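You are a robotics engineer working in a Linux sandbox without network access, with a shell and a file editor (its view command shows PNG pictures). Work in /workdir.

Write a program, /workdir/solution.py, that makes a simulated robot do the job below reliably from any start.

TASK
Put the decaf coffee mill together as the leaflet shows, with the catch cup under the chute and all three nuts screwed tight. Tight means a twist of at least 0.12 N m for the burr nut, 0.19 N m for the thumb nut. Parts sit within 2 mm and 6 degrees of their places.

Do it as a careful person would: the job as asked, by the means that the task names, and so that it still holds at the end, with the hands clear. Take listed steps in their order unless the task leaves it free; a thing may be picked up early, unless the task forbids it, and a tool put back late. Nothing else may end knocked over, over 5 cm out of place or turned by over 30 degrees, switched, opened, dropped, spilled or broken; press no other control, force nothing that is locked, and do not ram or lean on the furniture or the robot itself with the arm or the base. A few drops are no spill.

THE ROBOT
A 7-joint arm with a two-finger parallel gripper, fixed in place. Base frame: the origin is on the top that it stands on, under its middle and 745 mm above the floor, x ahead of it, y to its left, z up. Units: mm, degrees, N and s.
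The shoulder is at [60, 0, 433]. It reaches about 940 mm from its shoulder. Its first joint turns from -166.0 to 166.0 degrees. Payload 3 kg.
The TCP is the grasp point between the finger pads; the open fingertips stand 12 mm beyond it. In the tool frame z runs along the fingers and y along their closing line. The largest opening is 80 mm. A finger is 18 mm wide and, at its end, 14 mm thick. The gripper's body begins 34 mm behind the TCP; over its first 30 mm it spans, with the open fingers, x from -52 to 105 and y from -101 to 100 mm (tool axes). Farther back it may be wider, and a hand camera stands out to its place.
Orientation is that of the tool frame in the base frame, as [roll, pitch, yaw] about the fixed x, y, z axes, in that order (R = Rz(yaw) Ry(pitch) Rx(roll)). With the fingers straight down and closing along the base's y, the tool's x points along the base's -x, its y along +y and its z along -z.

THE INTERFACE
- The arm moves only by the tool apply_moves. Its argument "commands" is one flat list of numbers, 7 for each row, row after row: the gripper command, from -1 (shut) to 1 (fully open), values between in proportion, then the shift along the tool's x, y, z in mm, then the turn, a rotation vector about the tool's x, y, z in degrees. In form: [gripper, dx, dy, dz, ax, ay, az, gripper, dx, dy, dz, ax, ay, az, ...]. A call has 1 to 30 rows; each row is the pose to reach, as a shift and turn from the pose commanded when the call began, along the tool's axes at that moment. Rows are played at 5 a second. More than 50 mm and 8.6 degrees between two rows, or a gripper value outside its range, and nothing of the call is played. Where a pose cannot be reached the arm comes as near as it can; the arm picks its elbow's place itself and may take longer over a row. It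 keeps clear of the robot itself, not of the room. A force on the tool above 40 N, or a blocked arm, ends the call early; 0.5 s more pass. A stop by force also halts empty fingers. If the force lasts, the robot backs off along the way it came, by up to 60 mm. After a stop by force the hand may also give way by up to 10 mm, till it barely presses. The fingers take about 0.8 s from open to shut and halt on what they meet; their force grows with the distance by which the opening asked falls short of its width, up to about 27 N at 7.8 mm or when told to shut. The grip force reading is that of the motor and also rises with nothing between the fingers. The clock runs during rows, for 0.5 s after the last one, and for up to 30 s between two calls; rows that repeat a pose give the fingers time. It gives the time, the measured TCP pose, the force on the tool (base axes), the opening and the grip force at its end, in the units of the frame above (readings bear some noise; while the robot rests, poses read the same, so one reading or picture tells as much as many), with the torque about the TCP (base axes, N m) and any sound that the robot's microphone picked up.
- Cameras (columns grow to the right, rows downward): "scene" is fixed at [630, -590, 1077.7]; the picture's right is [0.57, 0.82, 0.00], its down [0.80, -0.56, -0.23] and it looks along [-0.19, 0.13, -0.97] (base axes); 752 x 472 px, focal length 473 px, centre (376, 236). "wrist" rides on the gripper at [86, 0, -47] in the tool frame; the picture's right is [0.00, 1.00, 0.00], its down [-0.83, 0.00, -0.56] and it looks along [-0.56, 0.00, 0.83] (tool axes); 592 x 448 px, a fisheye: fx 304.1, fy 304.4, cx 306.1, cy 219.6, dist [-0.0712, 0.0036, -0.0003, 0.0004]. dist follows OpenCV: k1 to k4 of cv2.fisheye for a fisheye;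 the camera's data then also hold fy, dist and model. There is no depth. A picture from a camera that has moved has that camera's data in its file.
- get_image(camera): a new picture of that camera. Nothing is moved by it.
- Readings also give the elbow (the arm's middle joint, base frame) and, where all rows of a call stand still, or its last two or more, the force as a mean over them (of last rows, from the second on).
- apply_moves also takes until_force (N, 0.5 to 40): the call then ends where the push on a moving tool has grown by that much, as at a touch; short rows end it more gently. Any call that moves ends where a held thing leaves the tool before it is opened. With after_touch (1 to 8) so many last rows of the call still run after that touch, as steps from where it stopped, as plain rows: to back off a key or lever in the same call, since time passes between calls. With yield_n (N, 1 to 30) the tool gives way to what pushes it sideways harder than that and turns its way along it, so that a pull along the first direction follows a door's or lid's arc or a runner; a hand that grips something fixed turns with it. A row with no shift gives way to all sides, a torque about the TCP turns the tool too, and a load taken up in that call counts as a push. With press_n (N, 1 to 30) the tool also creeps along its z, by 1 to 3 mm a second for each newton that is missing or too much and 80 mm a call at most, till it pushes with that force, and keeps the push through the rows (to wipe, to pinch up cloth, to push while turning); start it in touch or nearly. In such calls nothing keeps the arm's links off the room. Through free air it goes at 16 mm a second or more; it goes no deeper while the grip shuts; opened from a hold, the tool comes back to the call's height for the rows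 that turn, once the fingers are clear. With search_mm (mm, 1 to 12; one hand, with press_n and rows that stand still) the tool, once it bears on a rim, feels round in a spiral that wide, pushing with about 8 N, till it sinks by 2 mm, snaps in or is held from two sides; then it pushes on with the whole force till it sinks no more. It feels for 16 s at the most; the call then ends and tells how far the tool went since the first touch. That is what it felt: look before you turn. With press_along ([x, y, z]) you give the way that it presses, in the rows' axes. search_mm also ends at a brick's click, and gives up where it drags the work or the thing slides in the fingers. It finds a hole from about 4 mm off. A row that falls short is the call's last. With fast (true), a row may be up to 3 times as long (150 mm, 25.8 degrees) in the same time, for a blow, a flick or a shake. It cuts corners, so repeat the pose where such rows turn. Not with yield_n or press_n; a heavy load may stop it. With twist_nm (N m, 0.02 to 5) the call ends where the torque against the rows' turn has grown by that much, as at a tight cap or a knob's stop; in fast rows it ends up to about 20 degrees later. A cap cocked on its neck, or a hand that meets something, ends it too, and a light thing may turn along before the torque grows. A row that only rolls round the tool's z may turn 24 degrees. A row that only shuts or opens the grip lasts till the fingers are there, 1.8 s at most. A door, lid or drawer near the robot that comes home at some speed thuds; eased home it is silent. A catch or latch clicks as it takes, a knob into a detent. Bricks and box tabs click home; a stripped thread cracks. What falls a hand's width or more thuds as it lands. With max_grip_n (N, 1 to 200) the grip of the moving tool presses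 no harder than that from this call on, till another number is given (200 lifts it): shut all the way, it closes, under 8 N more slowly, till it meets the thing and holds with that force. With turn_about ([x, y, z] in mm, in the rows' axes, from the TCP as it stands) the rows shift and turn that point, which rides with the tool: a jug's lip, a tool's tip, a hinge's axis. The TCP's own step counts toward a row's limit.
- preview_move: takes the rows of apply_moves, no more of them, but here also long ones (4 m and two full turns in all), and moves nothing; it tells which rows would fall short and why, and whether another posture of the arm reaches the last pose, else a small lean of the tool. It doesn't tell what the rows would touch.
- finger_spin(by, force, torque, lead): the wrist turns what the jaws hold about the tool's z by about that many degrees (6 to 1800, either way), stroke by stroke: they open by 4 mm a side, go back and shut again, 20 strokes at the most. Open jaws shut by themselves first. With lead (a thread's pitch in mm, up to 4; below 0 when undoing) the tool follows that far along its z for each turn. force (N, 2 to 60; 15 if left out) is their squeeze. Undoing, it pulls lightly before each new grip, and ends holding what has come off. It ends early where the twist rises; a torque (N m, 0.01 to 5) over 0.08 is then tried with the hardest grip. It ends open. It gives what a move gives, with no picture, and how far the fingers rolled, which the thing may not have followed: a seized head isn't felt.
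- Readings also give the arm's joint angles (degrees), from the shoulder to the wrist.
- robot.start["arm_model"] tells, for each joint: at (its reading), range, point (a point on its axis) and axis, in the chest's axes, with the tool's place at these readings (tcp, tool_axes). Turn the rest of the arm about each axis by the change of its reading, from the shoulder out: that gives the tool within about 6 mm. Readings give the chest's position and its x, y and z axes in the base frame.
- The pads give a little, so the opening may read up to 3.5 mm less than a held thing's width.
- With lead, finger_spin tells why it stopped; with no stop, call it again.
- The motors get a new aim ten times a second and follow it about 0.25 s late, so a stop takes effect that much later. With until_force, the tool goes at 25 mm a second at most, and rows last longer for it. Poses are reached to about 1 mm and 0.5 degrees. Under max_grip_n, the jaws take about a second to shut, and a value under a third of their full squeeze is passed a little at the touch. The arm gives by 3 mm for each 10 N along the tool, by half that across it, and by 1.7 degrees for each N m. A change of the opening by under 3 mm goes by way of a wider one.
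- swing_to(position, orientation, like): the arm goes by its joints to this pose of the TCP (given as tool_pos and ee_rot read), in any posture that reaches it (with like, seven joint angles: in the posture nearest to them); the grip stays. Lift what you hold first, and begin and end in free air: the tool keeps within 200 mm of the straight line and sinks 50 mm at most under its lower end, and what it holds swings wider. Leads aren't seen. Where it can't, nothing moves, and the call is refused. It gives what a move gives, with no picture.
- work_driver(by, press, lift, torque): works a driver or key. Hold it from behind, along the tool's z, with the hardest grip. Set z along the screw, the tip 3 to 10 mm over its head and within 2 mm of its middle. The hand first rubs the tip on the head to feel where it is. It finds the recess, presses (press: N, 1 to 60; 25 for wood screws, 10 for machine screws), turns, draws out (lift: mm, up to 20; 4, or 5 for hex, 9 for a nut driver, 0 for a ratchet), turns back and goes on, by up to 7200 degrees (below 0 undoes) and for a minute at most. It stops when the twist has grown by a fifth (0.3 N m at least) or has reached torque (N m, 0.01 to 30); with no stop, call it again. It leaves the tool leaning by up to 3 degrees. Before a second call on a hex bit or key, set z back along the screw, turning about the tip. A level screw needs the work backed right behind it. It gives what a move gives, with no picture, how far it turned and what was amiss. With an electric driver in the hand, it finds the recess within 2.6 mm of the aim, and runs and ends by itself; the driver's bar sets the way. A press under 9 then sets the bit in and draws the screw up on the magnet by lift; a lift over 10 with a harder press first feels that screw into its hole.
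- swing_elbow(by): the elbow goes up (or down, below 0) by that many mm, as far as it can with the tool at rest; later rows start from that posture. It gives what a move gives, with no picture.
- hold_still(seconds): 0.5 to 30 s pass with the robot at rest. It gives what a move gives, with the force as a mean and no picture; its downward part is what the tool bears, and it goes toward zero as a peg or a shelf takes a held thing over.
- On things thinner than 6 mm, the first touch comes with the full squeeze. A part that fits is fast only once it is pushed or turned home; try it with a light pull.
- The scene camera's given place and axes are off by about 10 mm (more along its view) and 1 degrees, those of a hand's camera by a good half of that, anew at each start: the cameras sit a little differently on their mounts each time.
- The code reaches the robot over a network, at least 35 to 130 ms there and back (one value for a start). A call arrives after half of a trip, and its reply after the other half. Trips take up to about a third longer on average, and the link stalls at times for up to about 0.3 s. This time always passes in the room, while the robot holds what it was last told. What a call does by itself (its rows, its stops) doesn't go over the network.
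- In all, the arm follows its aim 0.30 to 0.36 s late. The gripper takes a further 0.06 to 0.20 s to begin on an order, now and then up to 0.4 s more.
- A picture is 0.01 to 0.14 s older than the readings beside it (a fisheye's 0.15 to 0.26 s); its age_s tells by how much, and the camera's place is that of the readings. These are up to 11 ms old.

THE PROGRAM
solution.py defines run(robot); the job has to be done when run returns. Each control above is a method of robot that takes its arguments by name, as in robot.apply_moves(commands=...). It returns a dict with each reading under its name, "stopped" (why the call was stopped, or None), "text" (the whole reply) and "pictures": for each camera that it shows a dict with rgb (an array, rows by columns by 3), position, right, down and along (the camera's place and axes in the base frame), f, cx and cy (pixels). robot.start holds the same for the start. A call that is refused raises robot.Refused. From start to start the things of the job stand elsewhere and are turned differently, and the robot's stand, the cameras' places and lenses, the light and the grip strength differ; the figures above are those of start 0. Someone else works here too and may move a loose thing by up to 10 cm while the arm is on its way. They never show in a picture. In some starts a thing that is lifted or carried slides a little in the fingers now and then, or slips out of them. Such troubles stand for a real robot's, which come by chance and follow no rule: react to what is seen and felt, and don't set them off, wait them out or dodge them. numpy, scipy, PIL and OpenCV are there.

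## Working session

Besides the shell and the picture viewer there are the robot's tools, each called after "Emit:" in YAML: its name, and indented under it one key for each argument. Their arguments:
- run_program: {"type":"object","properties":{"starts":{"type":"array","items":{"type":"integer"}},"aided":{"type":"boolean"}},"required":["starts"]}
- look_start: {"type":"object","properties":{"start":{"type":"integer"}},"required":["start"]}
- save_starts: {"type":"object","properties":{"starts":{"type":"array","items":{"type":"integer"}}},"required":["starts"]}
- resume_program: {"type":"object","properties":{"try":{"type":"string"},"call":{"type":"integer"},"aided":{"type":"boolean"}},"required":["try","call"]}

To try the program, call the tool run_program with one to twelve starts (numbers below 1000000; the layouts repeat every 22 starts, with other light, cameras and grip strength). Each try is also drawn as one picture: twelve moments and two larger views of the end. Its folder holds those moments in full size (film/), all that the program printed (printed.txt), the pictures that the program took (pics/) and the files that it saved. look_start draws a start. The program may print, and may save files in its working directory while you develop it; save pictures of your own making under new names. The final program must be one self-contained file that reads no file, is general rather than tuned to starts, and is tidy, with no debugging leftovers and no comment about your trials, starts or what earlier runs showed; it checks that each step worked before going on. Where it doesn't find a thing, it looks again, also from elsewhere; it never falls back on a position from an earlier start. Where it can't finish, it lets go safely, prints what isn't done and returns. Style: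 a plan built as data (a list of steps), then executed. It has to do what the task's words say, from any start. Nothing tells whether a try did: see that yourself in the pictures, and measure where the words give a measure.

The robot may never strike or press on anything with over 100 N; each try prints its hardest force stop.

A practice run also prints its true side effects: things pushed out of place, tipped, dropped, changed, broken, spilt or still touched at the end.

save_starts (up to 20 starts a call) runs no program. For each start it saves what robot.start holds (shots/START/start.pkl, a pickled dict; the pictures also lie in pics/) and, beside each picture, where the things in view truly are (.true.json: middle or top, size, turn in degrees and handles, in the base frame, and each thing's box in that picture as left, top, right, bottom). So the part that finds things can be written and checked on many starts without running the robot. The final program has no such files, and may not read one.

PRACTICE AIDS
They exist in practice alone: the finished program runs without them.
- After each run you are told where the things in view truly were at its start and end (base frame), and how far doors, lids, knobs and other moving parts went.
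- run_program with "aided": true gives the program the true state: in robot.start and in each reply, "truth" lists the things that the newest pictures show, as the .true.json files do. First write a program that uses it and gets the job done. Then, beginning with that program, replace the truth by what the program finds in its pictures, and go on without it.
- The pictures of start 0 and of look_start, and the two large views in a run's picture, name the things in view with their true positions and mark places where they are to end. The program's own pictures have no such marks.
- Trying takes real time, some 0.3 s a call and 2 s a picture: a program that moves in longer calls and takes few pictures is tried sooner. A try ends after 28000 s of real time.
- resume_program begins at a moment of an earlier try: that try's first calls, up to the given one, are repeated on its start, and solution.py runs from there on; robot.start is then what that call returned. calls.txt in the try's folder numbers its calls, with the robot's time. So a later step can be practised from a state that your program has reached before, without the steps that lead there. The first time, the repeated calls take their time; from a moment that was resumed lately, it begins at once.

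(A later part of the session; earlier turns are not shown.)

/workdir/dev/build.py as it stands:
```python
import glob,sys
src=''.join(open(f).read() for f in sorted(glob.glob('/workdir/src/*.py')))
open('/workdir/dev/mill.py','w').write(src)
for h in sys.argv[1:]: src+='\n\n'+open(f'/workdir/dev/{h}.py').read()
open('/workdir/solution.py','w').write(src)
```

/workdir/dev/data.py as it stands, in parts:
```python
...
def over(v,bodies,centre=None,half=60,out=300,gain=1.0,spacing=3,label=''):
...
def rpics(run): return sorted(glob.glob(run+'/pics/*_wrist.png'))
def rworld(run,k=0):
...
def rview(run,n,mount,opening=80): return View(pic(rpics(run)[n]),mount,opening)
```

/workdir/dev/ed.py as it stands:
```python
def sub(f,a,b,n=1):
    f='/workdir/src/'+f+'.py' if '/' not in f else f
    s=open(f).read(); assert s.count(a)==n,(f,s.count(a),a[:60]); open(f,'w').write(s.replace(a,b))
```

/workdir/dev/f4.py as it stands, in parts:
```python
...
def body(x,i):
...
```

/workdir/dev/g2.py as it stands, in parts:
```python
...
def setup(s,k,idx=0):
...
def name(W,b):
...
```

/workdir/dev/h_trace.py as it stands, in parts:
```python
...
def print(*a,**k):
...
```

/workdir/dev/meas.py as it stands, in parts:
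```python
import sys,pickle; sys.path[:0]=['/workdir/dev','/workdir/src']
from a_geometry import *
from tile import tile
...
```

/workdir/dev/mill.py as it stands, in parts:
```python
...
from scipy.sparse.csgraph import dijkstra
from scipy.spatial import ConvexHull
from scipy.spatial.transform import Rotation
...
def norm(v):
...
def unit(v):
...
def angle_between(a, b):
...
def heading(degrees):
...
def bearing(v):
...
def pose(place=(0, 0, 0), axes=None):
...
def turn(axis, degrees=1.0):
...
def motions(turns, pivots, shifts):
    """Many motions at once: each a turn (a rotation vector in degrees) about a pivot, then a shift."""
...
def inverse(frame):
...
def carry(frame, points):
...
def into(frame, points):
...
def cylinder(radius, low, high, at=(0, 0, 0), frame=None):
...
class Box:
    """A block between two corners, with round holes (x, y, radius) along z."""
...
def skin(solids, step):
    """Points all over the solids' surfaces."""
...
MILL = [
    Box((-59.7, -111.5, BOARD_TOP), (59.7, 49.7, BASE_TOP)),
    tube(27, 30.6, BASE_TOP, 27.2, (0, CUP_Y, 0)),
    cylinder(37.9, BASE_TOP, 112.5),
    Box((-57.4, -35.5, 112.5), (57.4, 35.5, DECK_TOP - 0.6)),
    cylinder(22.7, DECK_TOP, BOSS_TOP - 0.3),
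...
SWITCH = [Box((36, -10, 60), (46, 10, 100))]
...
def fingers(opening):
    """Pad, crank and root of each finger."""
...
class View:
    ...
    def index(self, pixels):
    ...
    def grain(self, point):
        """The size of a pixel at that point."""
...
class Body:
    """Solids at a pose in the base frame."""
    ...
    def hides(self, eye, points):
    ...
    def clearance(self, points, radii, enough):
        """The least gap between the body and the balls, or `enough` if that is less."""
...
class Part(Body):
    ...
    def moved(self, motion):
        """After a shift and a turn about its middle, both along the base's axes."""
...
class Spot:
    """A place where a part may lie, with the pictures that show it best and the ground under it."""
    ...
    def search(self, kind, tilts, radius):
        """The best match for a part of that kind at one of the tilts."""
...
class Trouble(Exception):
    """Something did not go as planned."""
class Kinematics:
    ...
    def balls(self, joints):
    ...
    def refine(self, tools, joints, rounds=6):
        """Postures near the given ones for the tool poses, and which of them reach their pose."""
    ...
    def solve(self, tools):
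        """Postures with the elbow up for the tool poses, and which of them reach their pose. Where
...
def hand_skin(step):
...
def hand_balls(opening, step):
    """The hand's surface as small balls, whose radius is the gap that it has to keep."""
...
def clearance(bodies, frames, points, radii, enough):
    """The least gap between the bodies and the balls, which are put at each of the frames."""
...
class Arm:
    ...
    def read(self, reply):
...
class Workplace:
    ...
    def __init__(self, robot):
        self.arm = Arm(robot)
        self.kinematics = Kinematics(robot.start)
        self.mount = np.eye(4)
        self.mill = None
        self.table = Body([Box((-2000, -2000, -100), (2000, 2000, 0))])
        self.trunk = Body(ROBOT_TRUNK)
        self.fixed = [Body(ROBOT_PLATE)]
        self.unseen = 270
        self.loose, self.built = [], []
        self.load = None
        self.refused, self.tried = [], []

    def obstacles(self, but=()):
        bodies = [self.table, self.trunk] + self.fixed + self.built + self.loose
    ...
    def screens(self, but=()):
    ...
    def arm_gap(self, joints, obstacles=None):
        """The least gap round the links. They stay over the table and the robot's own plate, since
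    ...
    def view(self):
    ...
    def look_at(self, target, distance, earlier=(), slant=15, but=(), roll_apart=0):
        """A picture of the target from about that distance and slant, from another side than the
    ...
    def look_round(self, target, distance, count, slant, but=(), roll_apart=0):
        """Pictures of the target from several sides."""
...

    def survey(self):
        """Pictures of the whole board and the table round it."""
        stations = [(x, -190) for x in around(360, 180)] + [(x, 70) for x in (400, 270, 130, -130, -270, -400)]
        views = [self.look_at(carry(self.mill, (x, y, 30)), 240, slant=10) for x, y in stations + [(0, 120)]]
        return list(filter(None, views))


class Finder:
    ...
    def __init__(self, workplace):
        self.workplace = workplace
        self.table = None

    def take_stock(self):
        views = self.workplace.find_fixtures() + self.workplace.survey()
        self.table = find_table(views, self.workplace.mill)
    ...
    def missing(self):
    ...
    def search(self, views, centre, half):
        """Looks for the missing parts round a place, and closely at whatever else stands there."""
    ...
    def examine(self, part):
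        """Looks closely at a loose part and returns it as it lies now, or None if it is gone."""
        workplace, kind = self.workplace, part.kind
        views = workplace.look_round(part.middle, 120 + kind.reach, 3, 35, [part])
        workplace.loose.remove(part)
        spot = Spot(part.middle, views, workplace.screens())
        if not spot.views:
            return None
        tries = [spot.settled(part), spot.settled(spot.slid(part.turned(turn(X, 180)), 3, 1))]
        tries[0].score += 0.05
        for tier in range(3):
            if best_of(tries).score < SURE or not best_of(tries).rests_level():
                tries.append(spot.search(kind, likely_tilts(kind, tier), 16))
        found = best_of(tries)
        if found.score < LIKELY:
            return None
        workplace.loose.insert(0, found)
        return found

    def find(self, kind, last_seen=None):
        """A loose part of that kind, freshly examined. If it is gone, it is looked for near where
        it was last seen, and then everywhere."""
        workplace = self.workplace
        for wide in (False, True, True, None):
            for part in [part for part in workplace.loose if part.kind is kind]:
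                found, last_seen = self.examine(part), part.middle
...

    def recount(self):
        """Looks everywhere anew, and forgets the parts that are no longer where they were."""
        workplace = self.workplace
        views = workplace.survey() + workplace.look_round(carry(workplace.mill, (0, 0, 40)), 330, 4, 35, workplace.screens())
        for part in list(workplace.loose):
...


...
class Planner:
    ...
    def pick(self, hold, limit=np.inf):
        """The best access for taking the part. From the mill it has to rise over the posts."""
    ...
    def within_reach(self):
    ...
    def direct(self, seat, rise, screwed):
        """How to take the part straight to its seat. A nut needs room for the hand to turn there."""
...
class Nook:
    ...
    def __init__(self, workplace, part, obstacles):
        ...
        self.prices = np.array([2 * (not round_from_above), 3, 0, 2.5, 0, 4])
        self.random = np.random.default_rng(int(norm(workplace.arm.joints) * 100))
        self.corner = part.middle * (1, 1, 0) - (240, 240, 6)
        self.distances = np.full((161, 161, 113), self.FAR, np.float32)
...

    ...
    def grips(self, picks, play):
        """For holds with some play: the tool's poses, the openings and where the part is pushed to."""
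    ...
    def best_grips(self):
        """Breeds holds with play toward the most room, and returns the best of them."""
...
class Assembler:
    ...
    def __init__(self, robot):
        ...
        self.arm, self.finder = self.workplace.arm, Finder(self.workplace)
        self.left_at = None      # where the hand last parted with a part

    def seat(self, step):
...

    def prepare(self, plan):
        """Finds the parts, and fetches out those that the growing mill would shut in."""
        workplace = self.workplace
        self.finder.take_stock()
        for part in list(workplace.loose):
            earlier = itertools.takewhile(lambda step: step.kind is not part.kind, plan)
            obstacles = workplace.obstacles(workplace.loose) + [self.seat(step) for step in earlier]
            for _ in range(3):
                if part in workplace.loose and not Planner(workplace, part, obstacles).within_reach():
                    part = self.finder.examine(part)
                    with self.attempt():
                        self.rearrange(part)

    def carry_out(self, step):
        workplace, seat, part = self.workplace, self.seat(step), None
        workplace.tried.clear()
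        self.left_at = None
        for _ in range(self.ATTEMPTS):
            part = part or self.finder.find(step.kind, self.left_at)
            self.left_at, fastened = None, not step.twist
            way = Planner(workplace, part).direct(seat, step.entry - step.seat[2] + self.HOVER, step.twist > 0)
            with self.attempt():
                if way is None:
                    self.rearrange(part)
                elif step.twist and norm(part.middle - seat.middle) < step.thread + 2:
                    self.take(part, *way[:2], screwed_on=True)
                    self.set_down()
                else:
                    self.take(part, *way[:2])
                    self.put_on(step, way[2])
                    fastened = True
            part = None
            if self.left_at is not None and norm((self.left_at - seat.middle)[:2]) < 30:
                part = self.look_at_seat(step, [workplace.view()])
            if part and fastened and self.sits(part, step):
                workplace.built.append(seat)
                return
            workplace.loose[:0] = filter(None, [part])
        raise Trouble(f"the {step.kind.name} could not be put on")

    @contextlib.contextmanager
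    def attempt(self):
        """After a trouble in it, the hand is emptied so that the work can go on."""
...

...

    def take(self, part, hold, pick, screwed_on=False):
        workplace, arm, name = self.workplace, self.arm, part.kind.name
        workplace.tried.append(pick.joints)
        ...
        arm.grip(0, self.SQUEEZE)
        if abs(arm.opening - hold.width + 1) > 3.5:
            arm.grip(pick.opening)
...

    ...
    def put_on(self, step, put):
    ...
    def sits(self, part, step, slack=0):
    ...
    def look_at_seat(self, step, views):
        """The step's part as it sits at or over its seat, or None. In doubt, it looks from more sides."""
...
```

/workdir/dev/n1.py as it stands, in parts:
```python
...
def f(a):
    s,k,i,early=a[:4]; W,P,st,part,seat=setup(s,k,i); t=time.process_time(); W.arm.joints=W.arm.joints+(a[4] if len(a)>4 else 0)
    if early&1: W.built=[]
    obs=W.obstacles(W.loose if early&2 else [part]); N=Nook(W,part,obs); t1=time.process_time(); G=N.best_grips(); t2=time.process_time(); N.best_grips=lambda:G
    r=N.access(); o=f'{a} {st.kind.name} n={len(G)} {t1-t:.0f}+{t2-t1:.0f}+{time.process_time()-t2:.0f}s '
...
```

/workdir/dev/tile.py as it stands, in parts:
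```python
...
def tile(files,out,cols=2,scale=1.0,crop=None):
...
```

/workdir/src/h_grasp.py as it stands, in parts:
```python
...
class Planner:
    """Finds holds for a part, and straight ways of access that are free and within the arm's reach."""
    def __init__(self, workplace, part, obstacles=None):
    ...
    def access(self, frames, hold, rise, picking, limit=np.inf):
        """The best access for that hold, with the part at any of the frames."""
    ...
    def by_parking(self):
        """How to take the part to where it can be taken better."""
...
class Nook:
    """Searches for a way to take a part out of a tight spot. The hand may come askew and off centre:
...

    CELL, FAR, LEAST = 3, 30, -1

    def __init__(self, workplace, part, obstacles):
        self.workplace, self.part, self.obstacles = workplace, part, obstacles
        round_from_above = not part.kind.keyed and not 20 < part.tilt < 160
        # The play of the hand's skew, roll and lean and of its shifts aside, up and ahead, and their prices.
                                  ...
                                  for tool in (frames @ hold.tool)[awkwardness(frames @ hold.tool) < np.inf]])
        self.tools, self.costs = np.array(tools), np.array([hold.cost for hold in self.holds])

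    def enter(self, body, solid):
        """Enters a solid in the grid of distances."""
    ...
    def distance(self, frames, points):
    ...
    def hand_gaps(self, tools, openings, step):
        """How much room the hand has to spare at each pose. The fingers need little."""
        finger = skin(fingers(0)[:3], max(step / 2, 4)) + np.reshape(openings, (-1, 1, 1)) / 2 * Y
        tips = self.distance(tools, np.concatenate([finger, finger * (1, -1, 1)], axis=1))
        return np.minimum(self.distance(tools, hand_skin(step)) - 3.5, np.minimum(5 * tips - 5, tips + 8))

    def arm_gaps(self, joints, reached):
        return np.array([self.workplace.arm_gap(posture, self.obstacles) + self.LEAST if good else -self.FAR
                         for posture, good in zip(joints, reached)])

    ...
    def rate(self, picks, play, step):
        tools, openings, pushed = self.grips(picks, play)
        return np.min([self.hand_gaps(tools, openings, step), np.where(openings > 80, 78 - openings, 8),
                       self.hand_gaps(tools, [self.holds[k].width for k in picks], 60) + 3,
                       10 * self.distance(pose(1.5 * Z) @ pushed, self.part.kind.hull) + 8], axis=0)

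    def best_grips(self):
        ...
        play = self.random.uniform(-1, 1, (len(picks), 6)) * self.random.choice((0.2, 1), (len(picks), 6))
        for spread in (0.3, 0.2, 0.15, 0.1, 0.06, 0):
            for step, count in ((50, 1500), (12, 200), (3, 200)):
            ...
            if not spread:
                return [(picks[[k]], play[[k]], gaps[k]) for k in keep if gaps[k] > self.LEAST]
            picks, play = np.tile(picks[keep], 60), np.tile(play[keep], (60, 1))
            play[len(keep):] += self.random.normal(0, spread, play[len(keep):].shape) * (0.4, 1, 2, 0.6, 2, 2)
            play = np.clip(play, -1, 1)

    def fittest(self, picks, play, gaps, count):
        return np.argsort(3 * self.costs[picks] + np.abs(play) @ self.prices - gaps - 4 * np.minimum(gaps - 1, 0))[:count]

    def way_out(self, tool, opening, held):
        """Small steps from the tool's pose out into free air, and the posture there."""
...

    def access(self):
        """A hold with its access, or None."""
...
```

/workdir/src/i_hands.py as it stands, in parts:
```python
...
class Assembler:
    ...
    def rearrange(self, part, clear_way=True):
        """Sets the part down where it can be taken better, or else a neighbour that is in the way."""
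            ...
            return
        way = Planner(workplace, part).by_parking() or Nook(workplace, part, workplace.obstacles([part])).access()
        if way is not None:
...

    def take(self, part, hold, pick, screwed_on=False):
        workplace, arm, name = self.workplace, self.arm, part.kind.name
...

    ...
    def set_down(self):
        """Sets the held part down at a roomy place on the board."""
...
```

```bash
cd /workdir; cat > /tmp/e.py <<'EOF'
import sys; sys.path.insert(0,'/workdir/dev')
from ed import sub
sub('a_geometry','import ConvexHull','import ConvexHull, KDTree')
sub('h_grasp','CELL, FAR, LEAST = 3, 30, -1','CELL, FAR = 3, 30')
sub('h_grasp','''    def __init__(self, workplace, part, obstacles):
        self.workplace, self.part, self.obstacles = workplace, part, obstacles
        round''','''    def __init__(self, workplace, part, obstacles, least):
        self.workplace, self.part, self.obstacles, self.least = workplace, part, obstacles, least
        round''')
sub('h_grasp','''        """How much room the hand has to spare at each pose. The fingers need little."""''','''        """How much room the hand has at each pose. The fingers need less than its body."""''')
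sub('h_grasp','''hand_skin(step)) - 3.5, np.minimum(5 * tips - 5, tips + 8))''','''hand_skin(step)), np.minimum(4 * tips - 1, tips + 11))''')
sub('h_grasp','self.obstacles) + self.LEAST if good','self.obstacles) + 2.5 if good')
sub('h_grasp','''np.where(openings > 80, 78 - openings, 8),''','''np.where(openings > 80, 78 - openings, 11),''')
sub('h_grasp','''self.part.kind.hull) + 8], axis=0)''','''self.part.kind.hull) + 11], axis=0)''')
sub('h_grasp','''for spread in (0.3, 0.2, 0.15, 0.1, 0.06, 0):''','''for spread in (0.3, 0.2, 0.15, 0.12, 0.1, 0.08, 0.06, 0.05, 0.04, 0.03, 0):''')
sub('h_grasp','gaps[k] > self.LEAST]','gaps[k] > self.least]')
sub('h_grasp','''            picks, play = np.tile(picks[keep], 60), np.tile(play[keep], (60, 1))
''','''            akin = self.kinship.query(self.kinship.data[picks[keep]], 40)[1].T.ravel()
            picks, play = np.r_[np.tile(picks[keep], 20), akin % len(self.tools)], np.tile(play[keep], (60, 1))
''')
sub('h_grasp','''np.array([hold.cost for hold in self.holds])
''','''np.array([hold.cost for hold in self.holds])
        self.kinship = KDTree((self.tools[:, :3] * (20, 60, 20, 1)).reshape(-1, 12))
''')
sub('h_grasp','4 * np.minimum(gaps - 1, 0)','4 * np.minimum(gaps - 4.5, 0)')
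s=open('/workdir/src/h_grasp.py').read()
a=s.index('    def way_out'); b=s.index('    def access(self):')
s=s[:a]+'''    def step_out(self, tool, joints, opening, held):
        """The best small step upward: the gap, the tool's pose and the posture after it."""
        astride = clearance([self.part], tool, *hand_balls(opening, 4), 9) < 8
        closing, best = tool[:3, 1], np.array([Z, 0 * Z])
        for spread in (0.8, 0.3):
            trials = best + self.random.normal(0, spread, (300, 2, 3)) * np.linspace(0, 1.5, 300)[:, None, None]
            shifts, turns = trials.transpose(1, 0, 2)
            shifts[:, 2] = np.maximum(shifts[:, 2], 0.5)
            if astride:
                shifts, turns = shifts - np.outer(shifts @ closing, closing), turns[:, :1] * closing
            tools = motions(1.2 * turns, tool[:3, 3], 7 * unit(shifts)) @ tool
            merits = 2 * unit(shifts)[:, 2] - 0.3 * norm(turns)
            load = 5 * self.distance(tools @ held, self.part.kind.hull) + 3
            keep = np.argsort(-merits - np.minimum(self.hand_gaps(tools, opening, 12), load))[:25]
            postures, reached = self.workplace.kinematics.refine(tools[keep], joints)
            gaps = np.min([self.hand_gaps(tools[keep], opening, 3), load[keep], self.arm_gaps(postures, reached)], axis=0)
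            k = np.argmax(gaps + merits[keep])
            best = trials[keep[k]]
        return gaps[k], tools[keep[k]], postures[k]

    def way_out(self, tool, opening, held):
        """Small steps from the tool's pose out into free air, and the posture there."""
        way, joints = [tool], self.workplace.kinematics.solve(tool)[0][0]
        while len(way) < 30:
            gap, tool, joints = self.step_out(tool, joints, opening, held)
            if gap < self.least:
                break
            way.append(tool)
            if gap > 23 and len(way) > 6:
                return np.array(way), joints
        return None

'''+s[b:]
open('/workdir/src/h_grasp.py','w').write(s)
s=open('/workdir/src/i_hands.py').read()
a=s.index('        way = Planner(workplace, part).by_parking()'); b=s.index('    def take(')
s=s[:a]+'''        way = Planner(workplace, part).by_parking() or Nook(workplace, part, workplace.obstacles([part]), 3).access()
        if way is None:
            way = Nook(workplace, part, workplace.obstacles(workplace.loose), 0).access()
            if way is None:
                raise Trouble(f"the {part.kind.name} can't be taken")
            gaps = {other: clearance([other], way[1].way, *hand_balls(way[1].opening, 4), 30)
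                    for other in workplace.loose if other is not part}
            gaps = {other: min(gap, workplace.arm_gap(way[1].joints, [other])) for other, gap in gaps.items()}
            if min(gaps.values(), default=0) < 0:
                if not clear_way:
                    raise Trouble(f"the {part.kind.name} is hemmed in")
                self.rearrange(self.finder.examine(min(gaps, key=gaps.get)), False)
                return
        self.take(part, *way[:2])
        self.set_down()

'''+s[b:]
open('/workdir/src/i_hands.py','w').write(s)
sub('/workdir/dev/n1.py','N=Nook(W,part,obs)','N=Nook(W,part,obs,0 if early&2 else 3)')
EOF
python3 /tmp/e.py; python3 dev/build.py h_log h_trace;  python3 dev/n1.py "[(8,9,0,3),(8,9,0,3,1),(8,9,0,3,2),(8,9,0,3,3),(8,9,0,3,4),(8,9,0,3,5),(18,6,1,1),(18,6,1,3)]" | sed 's/  */ /g; s/\[ /[/g'
```

```text
(8, 9, 0, 3, 1) thumb nut n=40 2+7+2s gap 1.2 play [6. 3. -0. 7. 1. 1.] 
(8, 9, 0, 3) thumb nut n=40 2+8+2s gap 1.2 play [7. 3. -0. 9. 1. 1.] 
(8, 9, 0, 3, 2) thumb nut n=40 1+7+2s gap 1.0 play [-9. 2. -0. 7. 1. 1.] 
(8, 9, 0, 3, 3) thumb nut n=40 1+7+2s gap 1.2 play [-8. 3. -0. 8. 1. 1.] 
(8, 9, 0, 3, 4) thumb nut n=40 1+6+2s gap 1.1 play [7. 3. -0. 9. 1. 1.] 
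(8, 9, 0, 3, 5) thumb nut n=40 1+6+2s gap 1.1 play [22. 3. -0. 7. 1. 1.] 
(18, 6, 1, 1) spring n=0 1+5+0s 
(18, 6, 1, 3) spring n=40 1+5+0s gap 7.4 play [43. 0. -3. 26. 1. -0.] | lean -55 hc 1.9 gap 7.4 o 29 steps 7 out [-8. 6. -35. 1. 7. -1.] j5 52 exact 1.3 part -1.7
```

```bash
cd /workdir; cat > dev/n4.py <<'EOF'
from g6 import *
def blockers(W,obs,T,q,o):
    P=hand_skin(2); s=''
    for b in obs:
        D=lambda P:np.min([so.distance(into(b.frame,P)) for so in b.solids],axis=0)
        d=D(carry(T,P))
        if d.min()<8: s+=f' {name(W,b)} {d.min():.1f}@{P[d.argmin()].round()}'
        d=D(carry(T,skin(fingers(o),2)))
        if d.min()<3: s+=f' TIP {name(W,b)} {d.min():.1f}'
        d=D(W.kinematics.balls(q)[0])-W.kinematics.ball_radii; k=10 if b is W.trunk else 4
        if d[k:].min()<6: s+=f' ARM {name(W,b)} {d[k:].min():.1f}#{d[k:].argmin()+k}'
    return s
if __name__=='__main__':
    W,P,st,part,seat=setup(8,9,0); W.built=[]; obs=W.obstacles(W.loose); N=Nook(W,part,obs,0)
    picks,play,gap=N.best_grips()[0]; (T,),(o,),_=N.grips(picks,play); held=inverse(N.tools[picks[0]])@part.frame; q=W.kinematics.solve(T)[0][0]
    for k in range(16):
        print(k,round(gap,1),T[:3,3].round(),T[:3,2],round(bearing(T[:3,1])),q.round(),blockers(W,obs,T,q,o),'load',N.distance((T@held)[None],part.kind.hull))
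        gap,T,q=N.step_out(T,q,o,held)
EOF
python3 dev/n4.py | sed 's/  */ /g; s/\[ /[/g; s/\. / /g; s/\.\]/]/g'
```

```text
0 1.2 [187 16 21] [-0.3 -0.17 -0.94] -68 [29 48 3 151 134 -3 56] rplate 0.6@[-19 -99 -48] TIP board 0.6 mill 0.9@[95 15 -75] ARM mill 2.7#12 leaflet 1.2@[-18 100 -34] load [0.17]
1 0.2 [187 16 28] [-0.34 -0.19 -0.92] -68 [22 48 6 148 140 -8 47] rplate 0.8@[-18 -99 -41] TIP board 2.7 mill -0.3@[97 15 -74] ARM mill -1.3#12 leaflet 6.3@[-18 100 -34] load [7.22]
2 -1.0 [186 17 35] [-0.34 -0.19 -0.92] -68 [22 47 5 148 147 -9 38] rplate -1.3@[-18 -100 -36] mill -1.5@[102 15 -71] ARM mill 2.2#12 load [14.21]
3 -1.8 [188 18 42] [-0.34 -0.19 -0.92] -68 [21 46 4 148 152 -10 32] rplate -0.5@[-18 -100 -34] mill -2.5@[105 15 -66] ARM mill 4.8#12 load [17.64]
4 1.6 [190 23 45] [-0.34 -0.22 -0.91] -69 [24 46 3 146 156 -12 31] rplate 2.0@[-18 -100 -34] mill 0.7@[105 15 -60] load [17.75]
5 5.1 [192 29 48] [-0.36 -0.23 -0.91] -69 [23 46 5 145 156 -15 31] rplate 5.1@[-18 -100 -34] mill 5.1@[101 15 -58] load [16.8]
6 6.5 [194 32 54] [-0.36 -0.22 -0.91] -69 [22 45 6 146 156 -16 31] rplate 6.8@[-18 -100 -34] mill 6.2@[101 15 -51] load [21.84]
7 7.3 [195 34 61] [-0.36 -0.23 -0.91] -69 [21 44 7 146 156 -17 32] mill 6.9@[29 36 -78] load [27.89]
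8 9.1 [195 37 67] [-0.36 -0.23 -0.91] -69 [21 43 8 146 156 -18 33] load [29.72]
9 9.1 [195 43 71] [-0.38 -0.24 -0.9 ] -69 [20 43 9 146 156 -20 33] load [29.67]
10 11.3 [195 46 77] [-0.43 -0.26 -0.87] -68 [17 44 12 143 157 -25 32] load [29.12]
11 13.6 [192 50 83] [-0.43 -0.24 -0.87] -66 [16 43 13 144 157 -25 28] load [26.29]
12 17.0 [191 53 89] [-0.43 -0.26 -0.86] -65 [17 42 14 145 157 -26 29] load [24.94]
13 20.5 [189 55 95] [-0.43 -0.27 -0.86] -64 [17 41 15 145 157 -27 29] load [22.74]
14 22.9 [189 58 101] [-0.42 -0.26 -0.87] -64 [17 40 16 146 157 -27 29] load [22.87]
15 23.3 [189 60 108] [-0.41 -0.26 -0.88] -64 [16 38 17 147 157 -27 30] load [23.22]
```

```bash
cd /workdir; cat > dev/n5.py <<'EOF'
from n4 import *
from multiprocessing import Pool
def f(d):
    W,P,st,part,seat=setup(8,9,0); W.built=[]; obs=W.obstacles(W.loose); part=part.moved(pose((*d,0))); N=Nook(W,part,obs,-9)
    G=N.best_grips(); picks,play,gap=G[0]; (T,),(o,),_=N.grips(picks,play); q=W.kinematics.solve(T)[0][0]; N.best_grips=lambda:G; N.least=1.5
    print(d,round(gap,1),T[:3,2],round(bearing(T[:3,1])),q.round(),blockers(W,obs,T,q,o),bool(N.access()),flush=True)
with Pool(2) as p: p.map(f,[(5,0),(10,0),(20,0),(10,10),(0,20),(25,-15)],1)
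EOF
python3 dev/n5.py | sed 's/  */ /g; s/\[ /[/g; s/\. / /g; s/\.\]/]/g'; python3 - <<'EOF'
import sys; sys.path.insert(0,'/workdir/dev')
from data import *
best=[]
for r in glob.glob('/workdir/runs/019_*'):
    W,F=rworld(r); c=carry(W.mill,(41,0,80))
    for n,f in enumerate(rpics(r)):
        p=json.load(open(f[:-4]+'.json')); e=into(W.mill,p['position'])
        if e[0]>30 and angle_between(p['along'],c-p['position'])<40 and not Body(MILL,W.mill).hides(np.array(p['position']),c[None]+15*Z)[0]: best.append((norm(c-p['position']),r,n,e.round()))
best.sort(key=lambda b:b[0]); print(best[:8]); ims=[]
for _,r,n,_ in best[:8]:
    W,F=rworld(r); v=rview(r,n,W.mount); b=Body(SWITCH,W.mill); ims.append(over(v,[b],half=35/v.grain(b.middle),out=260,gain=1.6))
tile(ims,'/workdir/v/a.png',4)
EOF
```

```text
(10, 0) 2.2 [-0.31 -0.19 -0.93] -69 [27 48 5 150 136 -5 55] rplate 2.2@[-19 -99 -47] TIP board 0.6 mill 2.0@[99 4 -41] ARM mill 1.9#12 leaflet 5.7@[-18 100 -34] False
(5, 0) 1.8 [-0.32 -0.15 -0.94] -69 [24 48 6 150 138 -5 51] rplate 1.6@[-19 -99 -45] TIP board 0.3 mill 1.9@[95 15 -75] ARM mill 0.6#12 leaflet 2.0@[-18 100 -34] False
(10, 10) 1.7 [-0.33 -0.2 -0.92] -68 [24 48 6 148 140 -8 49] rplate 1.3@[-19 -99 -43] TIP board -0.0 mill 1.4@[97 15 -74] ARM mill -0.4#12 leaflet 7.2@[-18 100 -34] False
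(20, 0) 2.8 [-0.28 -0.3 -0.91] -63 [39 43 -16 172 -11 -12 -169] rplate 2.7@[-20 -99 -52] TIP board 0.9 mill 2.2@[97 15 -74] ARM mill 3.9#12 False
(0, 20) -2.2 [-0.52 -0.32 -0.79] 121 [28 40 -6 165 -9 13 2] trunk -1.0@[99 15 -41] rplate -2.1@[19 99 -50] TIP board -0.6 mill -3.4@[-10 -87 -126] ARM mill -4.2#13 False
(25, -15) 2.8 [-0.23 -0.26 -0.94] -59 [34 46 -11 172 1 -18 -186] ARM trunk -0.6#10 rplate 2.5@[-20 -99 -54] TIP board 0.8 mill 2.6@[93 15 -72] ARM mill 0.5#12 TIP leaflet 2.1 True
[(np.float64(169.47181578183157), '/workdir/runs/019_start38', 94, array([149.,   0., 210.])), (np.float64(180.23681537940612), '/workdir/runs/019_start43', 105, array([142.,  91., 199.])), (np.float64(189.81473833025998), '/workdir/runs/019_start38', 24, array([ 47., 190.,  86.])), (np.float64(191.0211631969128), '/workdir/runs/019_start38', 25, array([ 49., 190.,  96.])), (np.float64(211.15710510213137), '/workdir/runs/019_start27', 100, array([ 199., -116.,  159.])), (np.float64(213.5458760694008), '/workdir/runs/019_start43', 90, array([211., -70., 188.])), (np.float64(220.52385549498192), '/workdir/runs/019_start43', 91, array([212.,  89., 188.])), (np.float64(223.8868019964869), '/workdir/runs/019_start28', 36, array([ 209., -115.,  172.]))]
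```

View /workdir/v/a.png

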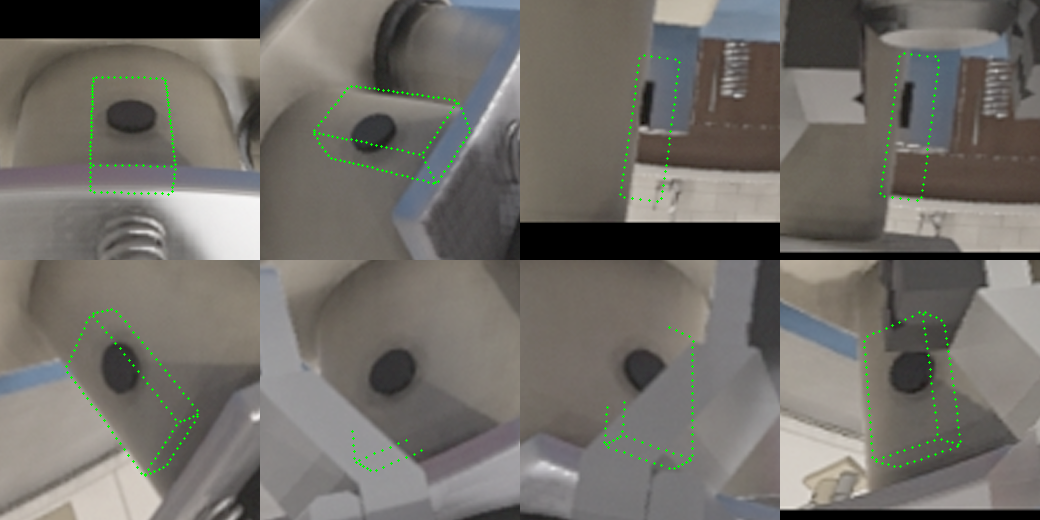

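```bash
cd /workdir; cat > /tmp/e.py <<'EOF'
import sys; sys.path.insert(0,'/workdir/dev')
from ed import sub
sub('b_models','SWITCH = [Box((36, -10, 60), (46, 10, 100))]','SWITCH = [cylinder(7.5, 36, 42, frame=pose(73 * Z) @ turn(Y, 90))]')
EOF
python3 /tmp/e.py; python3 dev/build.py h_log h_trace; python3 dev/n4.py | sed 's/  */ /g; s/\[ /[/g; s/\. / /g; s/\.\]/]/g' | head -7; python3 dev/n1.py "[(8,9,0,3),(8,9,0,3,1),(8,9,0,3,2),(8,9,0,3,3)]" | sed 's/  */ /g; s/\[ /[/g'
```

```text
0 1.4 [188 14 21] [-0.3 -0.18 -0.94] -68 [29 48 3 151 134 -3 56] rplate 1.0@[-19 -99 -48] TIP board 0.5 mill 1.2@[99 2 -41] ARM mill 1.9#12 leaflet 1.4@[-18 100 -34] load [0.03]
1 2.4 [190 15 27] [-0.31 -0.18 -0.93] -68 [25 47 4 150 139 -6 48] rplate 2.1@[-18 -100 -42] TIP board 0.5 mill 2.4@[95 15 -75] ARM mill 1.2#12 leaflet 6.9@[-18 100 -34] load [6.68]
2 1.4 [192 16 34] [-0.33 -0.19 -0.93] -68 [22 47 5 148 145 -9 40] rplate 2.3@[-18 -100 -34] mill 0.9@[97 15 -74] ARM mill -0.6#12 load [11.71]
3 0.8 [194 17 40] [-0.33 -0.19 -0.93] -68 [21 46 4 147 151 -10 33] rplate 4.9@[-18 -100 -34] mill 0.5@[97 15 -72] ARM mill 1.0#12 load [13.78]
4 5.7 [195 24 43] [-0.33 -0.18 -0.93] -68 [21 45 4 147 155 -11 29] rplate 5.8@[-18 -100 -34] mill 5.4@[95 15 -69] ARM mill 3.9#12 load [13.33]
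5 7.0 [197 26 50] [-0.33 -0.19 -0.93] -68 [22 44 4 147 156 -12 28] rplate 7.2@[-18 -100 -34] mill 6.7@[29 26 -87] ARM mill 5.8#13 load [18.1]
6 8.4 [197 29 56] [-0.33 -0.19 -0.92] -69 [21 43 5 147 156 -13 29] load [23.48]
(8, 9, 0, 3, 1) thumb nut n=40 2+8+2s gap 1.4 play [7. 3. -0. 10. 1. 1.] | lean -20 hc 2.1 gap 1.4 o 53 steps 16 out [-14. -32. -92. 1. -7. -7.] j5 157 exact -2.6 part 1.8
(8, 9, 0, 3) thumb nut n=40 2+8+2s gap 1.4 play [7. 3. -0. 11. 1. 1.] | lean -20 hc 2.1 gap 1.4 o 54 steps 18 out [-15. -45. -98. -1. -10. -0.] j5 158 exact -2.8 part 1.7
(8, 9, 0, 3, 2) thumb nut n=40 1+8+2s gap 1.2 play [-38. 4. -0. 12. 1. 1.] | lean -20 hc 2.1 gap 1.2 o 54 steps 17 out [-10. -41. -91. 3. -5. -5.] j5 157 exact -2.8 part 1.8
(8, 9, 0, 3, 3) thumb nut n=40 1+9+2s gap 1.4 play [-8. 4. -0. 12. 1. 1.] | lean -20 hc 2.1 gap 1.4 o 55 steps 18 out [-18. -37. -100. 1. -9. -5.] j5 157 exact -3.0 part 1.8
```

```bash
cd /workdir; cat > /tmp/e.py <<'EOF'
import sys; sys.path.insert(0,'/workdir/dev')
from ed import sub
s=open('/workdir/src/g_cell.py').read()
a=s.index('    def find(self, kind'); b=s.index('    def recount')
s=s[:a]+'''    def find(self, kind):
        """A loose part of that kind, freshly examined."""
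        for _ in range(4):
            if kind in self.missing():
                self.recover()
            part = next((part for part in self.workplace.loose if part.kind is kind), None)
            found = part and self.examine(part)
            if found:
                return found
        raise Trouble(f"the {kind.name} was not found")

    def recover(self):
        """Looks for the missing parts near where one was last seen, and then everywhere."""
        workplace = self.workplace
        if self.missing() and self.last_seen is not None:
            centre, self.last_seen = self.last_seen * (1, 1, 0) + 25 * Z, None
            self.search(workplace.look_round(centre, 250, 4, 25, workplace.screens()), centre, 150)
        if self.missing():
            self.recount()

'''+s[b:]
open('/workdir/src/g_cell.py','w').write(s)
sub('g_cell','''        self.table = None

''','''        self.table = None
        self.last_seen = None        # where the latest part was when it was lost sight of

''')
sub('g_cell','''        workplace.loose.remove(part)
        spot = Spot(part.middle, views, workplace.screens())
''','''        workplace.loose.remove(part)
        self.last_seen = part.middle
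        spot = Spot(part.middle, views, workplace.screens())
''')
sub('g_cell','''        views = [self.look_at(carry(self.mill, (x, y, 30)), 240, slant=10) for x, y in stations + [(0, 120)]]
''','''        shift = aside * heading(self.random.uniform(0, 360))
        views = [self.look_at(carry(self.mill, (x, y, 30)) + shift, 240, slant=10) for x, y in stations + [(0, 120)]]
''')
sub('g_cell','def survey(self):','def survey(self, aside=0):')
sub('g_cell','views = workplace.survey() + workplace.look_round','views = workplace.survey(60) + workplace.look_round')
sub('g_cell','''        self.refused, self.tried = [], []
''','''        self.refused, self.tried = [], []
        self.random = np.random.default_rng(0)
''')
sub('h_grasp','''        self.random = np.random.default_rng(int(norm(workplace.arm.joints) * 100))
''','''        self.random = workplace.random
''')
s=open('/workdir/src/i_hands.py').read()
a=s.index('    def prepare'); b=s.index('    @contextlib.contextmanager')
s=s[:a]+'''    def prepare(self, plan):
        """Finds the parts, and fetches out those that the growing mill would shut in."""
        workplace, finder = self.workplace, self.finder

        @functools.cache
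        def shut_in(part):
            earlier = itertools.takewhile(lambda step: step.kind is not part.kind, plan)
            obstacles = workplace.obstacles(workplace.loose) + [self.seat(step) for step in earlier]
            return not Planner(workplace, part, obstacles).within_reach()

        finder.take_stock()
        for _ in range(self.ATTEMPTS):
            finder.recover()
            part = next(filter(shut_in, reversed(workplace.loose)), None)
            if part is None:
                break
            with self.attempt():
                self.rearrange(finder.examine(part))

    def carry_out(self, step):
        workplace, finder, seat, part = self.workplace, self.finder, self.seat(step), None
        workplace.tried.clear()
        for _ in range(self.ATTEMPTS):
            part = part or finder.find(step.kind)
            finder.last_seen, fastened = None, not step.twist
            way = Planner(workplace, part).direct(seat, step.entry - step.seat[2] + self.HOVER, step.twist > 0)
            with self.attempt():
                if way is None:
                    self.rearrange(part)
                elif step.twist and norm(part.middle - seat.middle) < step.thread + 2:
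                    self.take(part, *way[:2], screwed_on=True)
                    self.set_down()
                else:
                    self.take(part, *way[:2])
                    self.put_on(step, way[2])
                    fastened = True
            part = None
            if finder.last_seen is not None and norm((finder.last_seen - seat.middle)[:2]) < 30:
                part = self.look_at_seat(step, [workplace.view()])
            if part and fastened and self.sits(part, step):
                workplace.built.append(seat)
                finder.last_seen = None
                return
            workplace.loose[:0] = filter(None, [part])
        raise Trouble(f"the {step.kind.name} could not be put on")

'''+s[b:]
s=s.replace('''        self.left_at = None      # where the hand last parted with a part
''','').replace('self.left_at','self.finder.last_seen')
open('/workdir/src/i_hands.py','w').write(s)
sub('i_hands','''                return
        self.take(part, *way[:2])
''','''                return
        self.take(part, *way[:2], slack=80)
''')
sub('i_hands','def take(self, part, hold, pick, screwed_on=False):\n','''def take(self, part, hold, pick, slack=3.5, screwed_on=False):
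        """Grips and lifts the part. The grip may be wider or narrower than planned by `slack`."""\n''')
sub('i_hands','if abs(arm.opening - hold.width + 1) > 3.5:','if abs(arm.opening - hold.width + 1) > slack or not 8 < arm.opening < pick.opening - 1:')
sub('/workdir/dev/n1.py','W.arm.joints=W.arm.joints+(a[4] if len(a)>4 else 0)','W.random=np.random.default_rng(a[4] if len(a)>4 else 0)')
EOF
python3 /tmp/e.py; python3 dev/build.py h_log h_trace; cat > dev/lint.py <<'EOF'
import ast,builtins,sys,re,symtable
src=open('/workdir/dev/mill.py').read(); t=symtable.symtable(src,'m','exec'); G={s.get_name() for s in t.get_symbols() if s.is_assigned() or s.is_imported() or s.is_namespace()}
def walk(t):
    for s in t.get_symbols():
        n=s.get_name()
        if s.is_global() and s.is_referenced() and n not in G and not hasattr(builtins,n): print('undefined',n,'in',t.get_name())
    for c in t.get_children(): walk(c)
walk(t)
tree=ast.parse(src)
for f in ast.walk(tree):
    if isinstance(f,ast.FunctionDef):
        st={n.id for n in ast.walk(f) if isinstance(n,ast.Name) and isinstance(n.ctx,ast.Store)}|{a.arg for a in f.args.args}; ld={n.id for n in ast.walk(f) if isinstance(n,ast.Name) and isinstance(n.ctx,ast.Load)}
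        for n in st-ld-{'_','self','eye'}: print('unused',n,'in',f.name)
        if len(re.findall(r'\b'+f.name+r'\b',src))<2 and not f.name.startswith('__'): print('unused def',f.name)
for n in G:
    if len(re.findall(r'\b'+n+r'\b',src))<2: print('unused global',n)
print('long lines',[i+1 for i,l in enumerate(src.split('\n')) if len(l)>120])
EOF
python3 dev/lint.py
```

```text
long lines [239, 407, 411, 923, 972, 1467, 1526, 1578, 1607, 1684, 1771, 1788, 2047, 2096]
```

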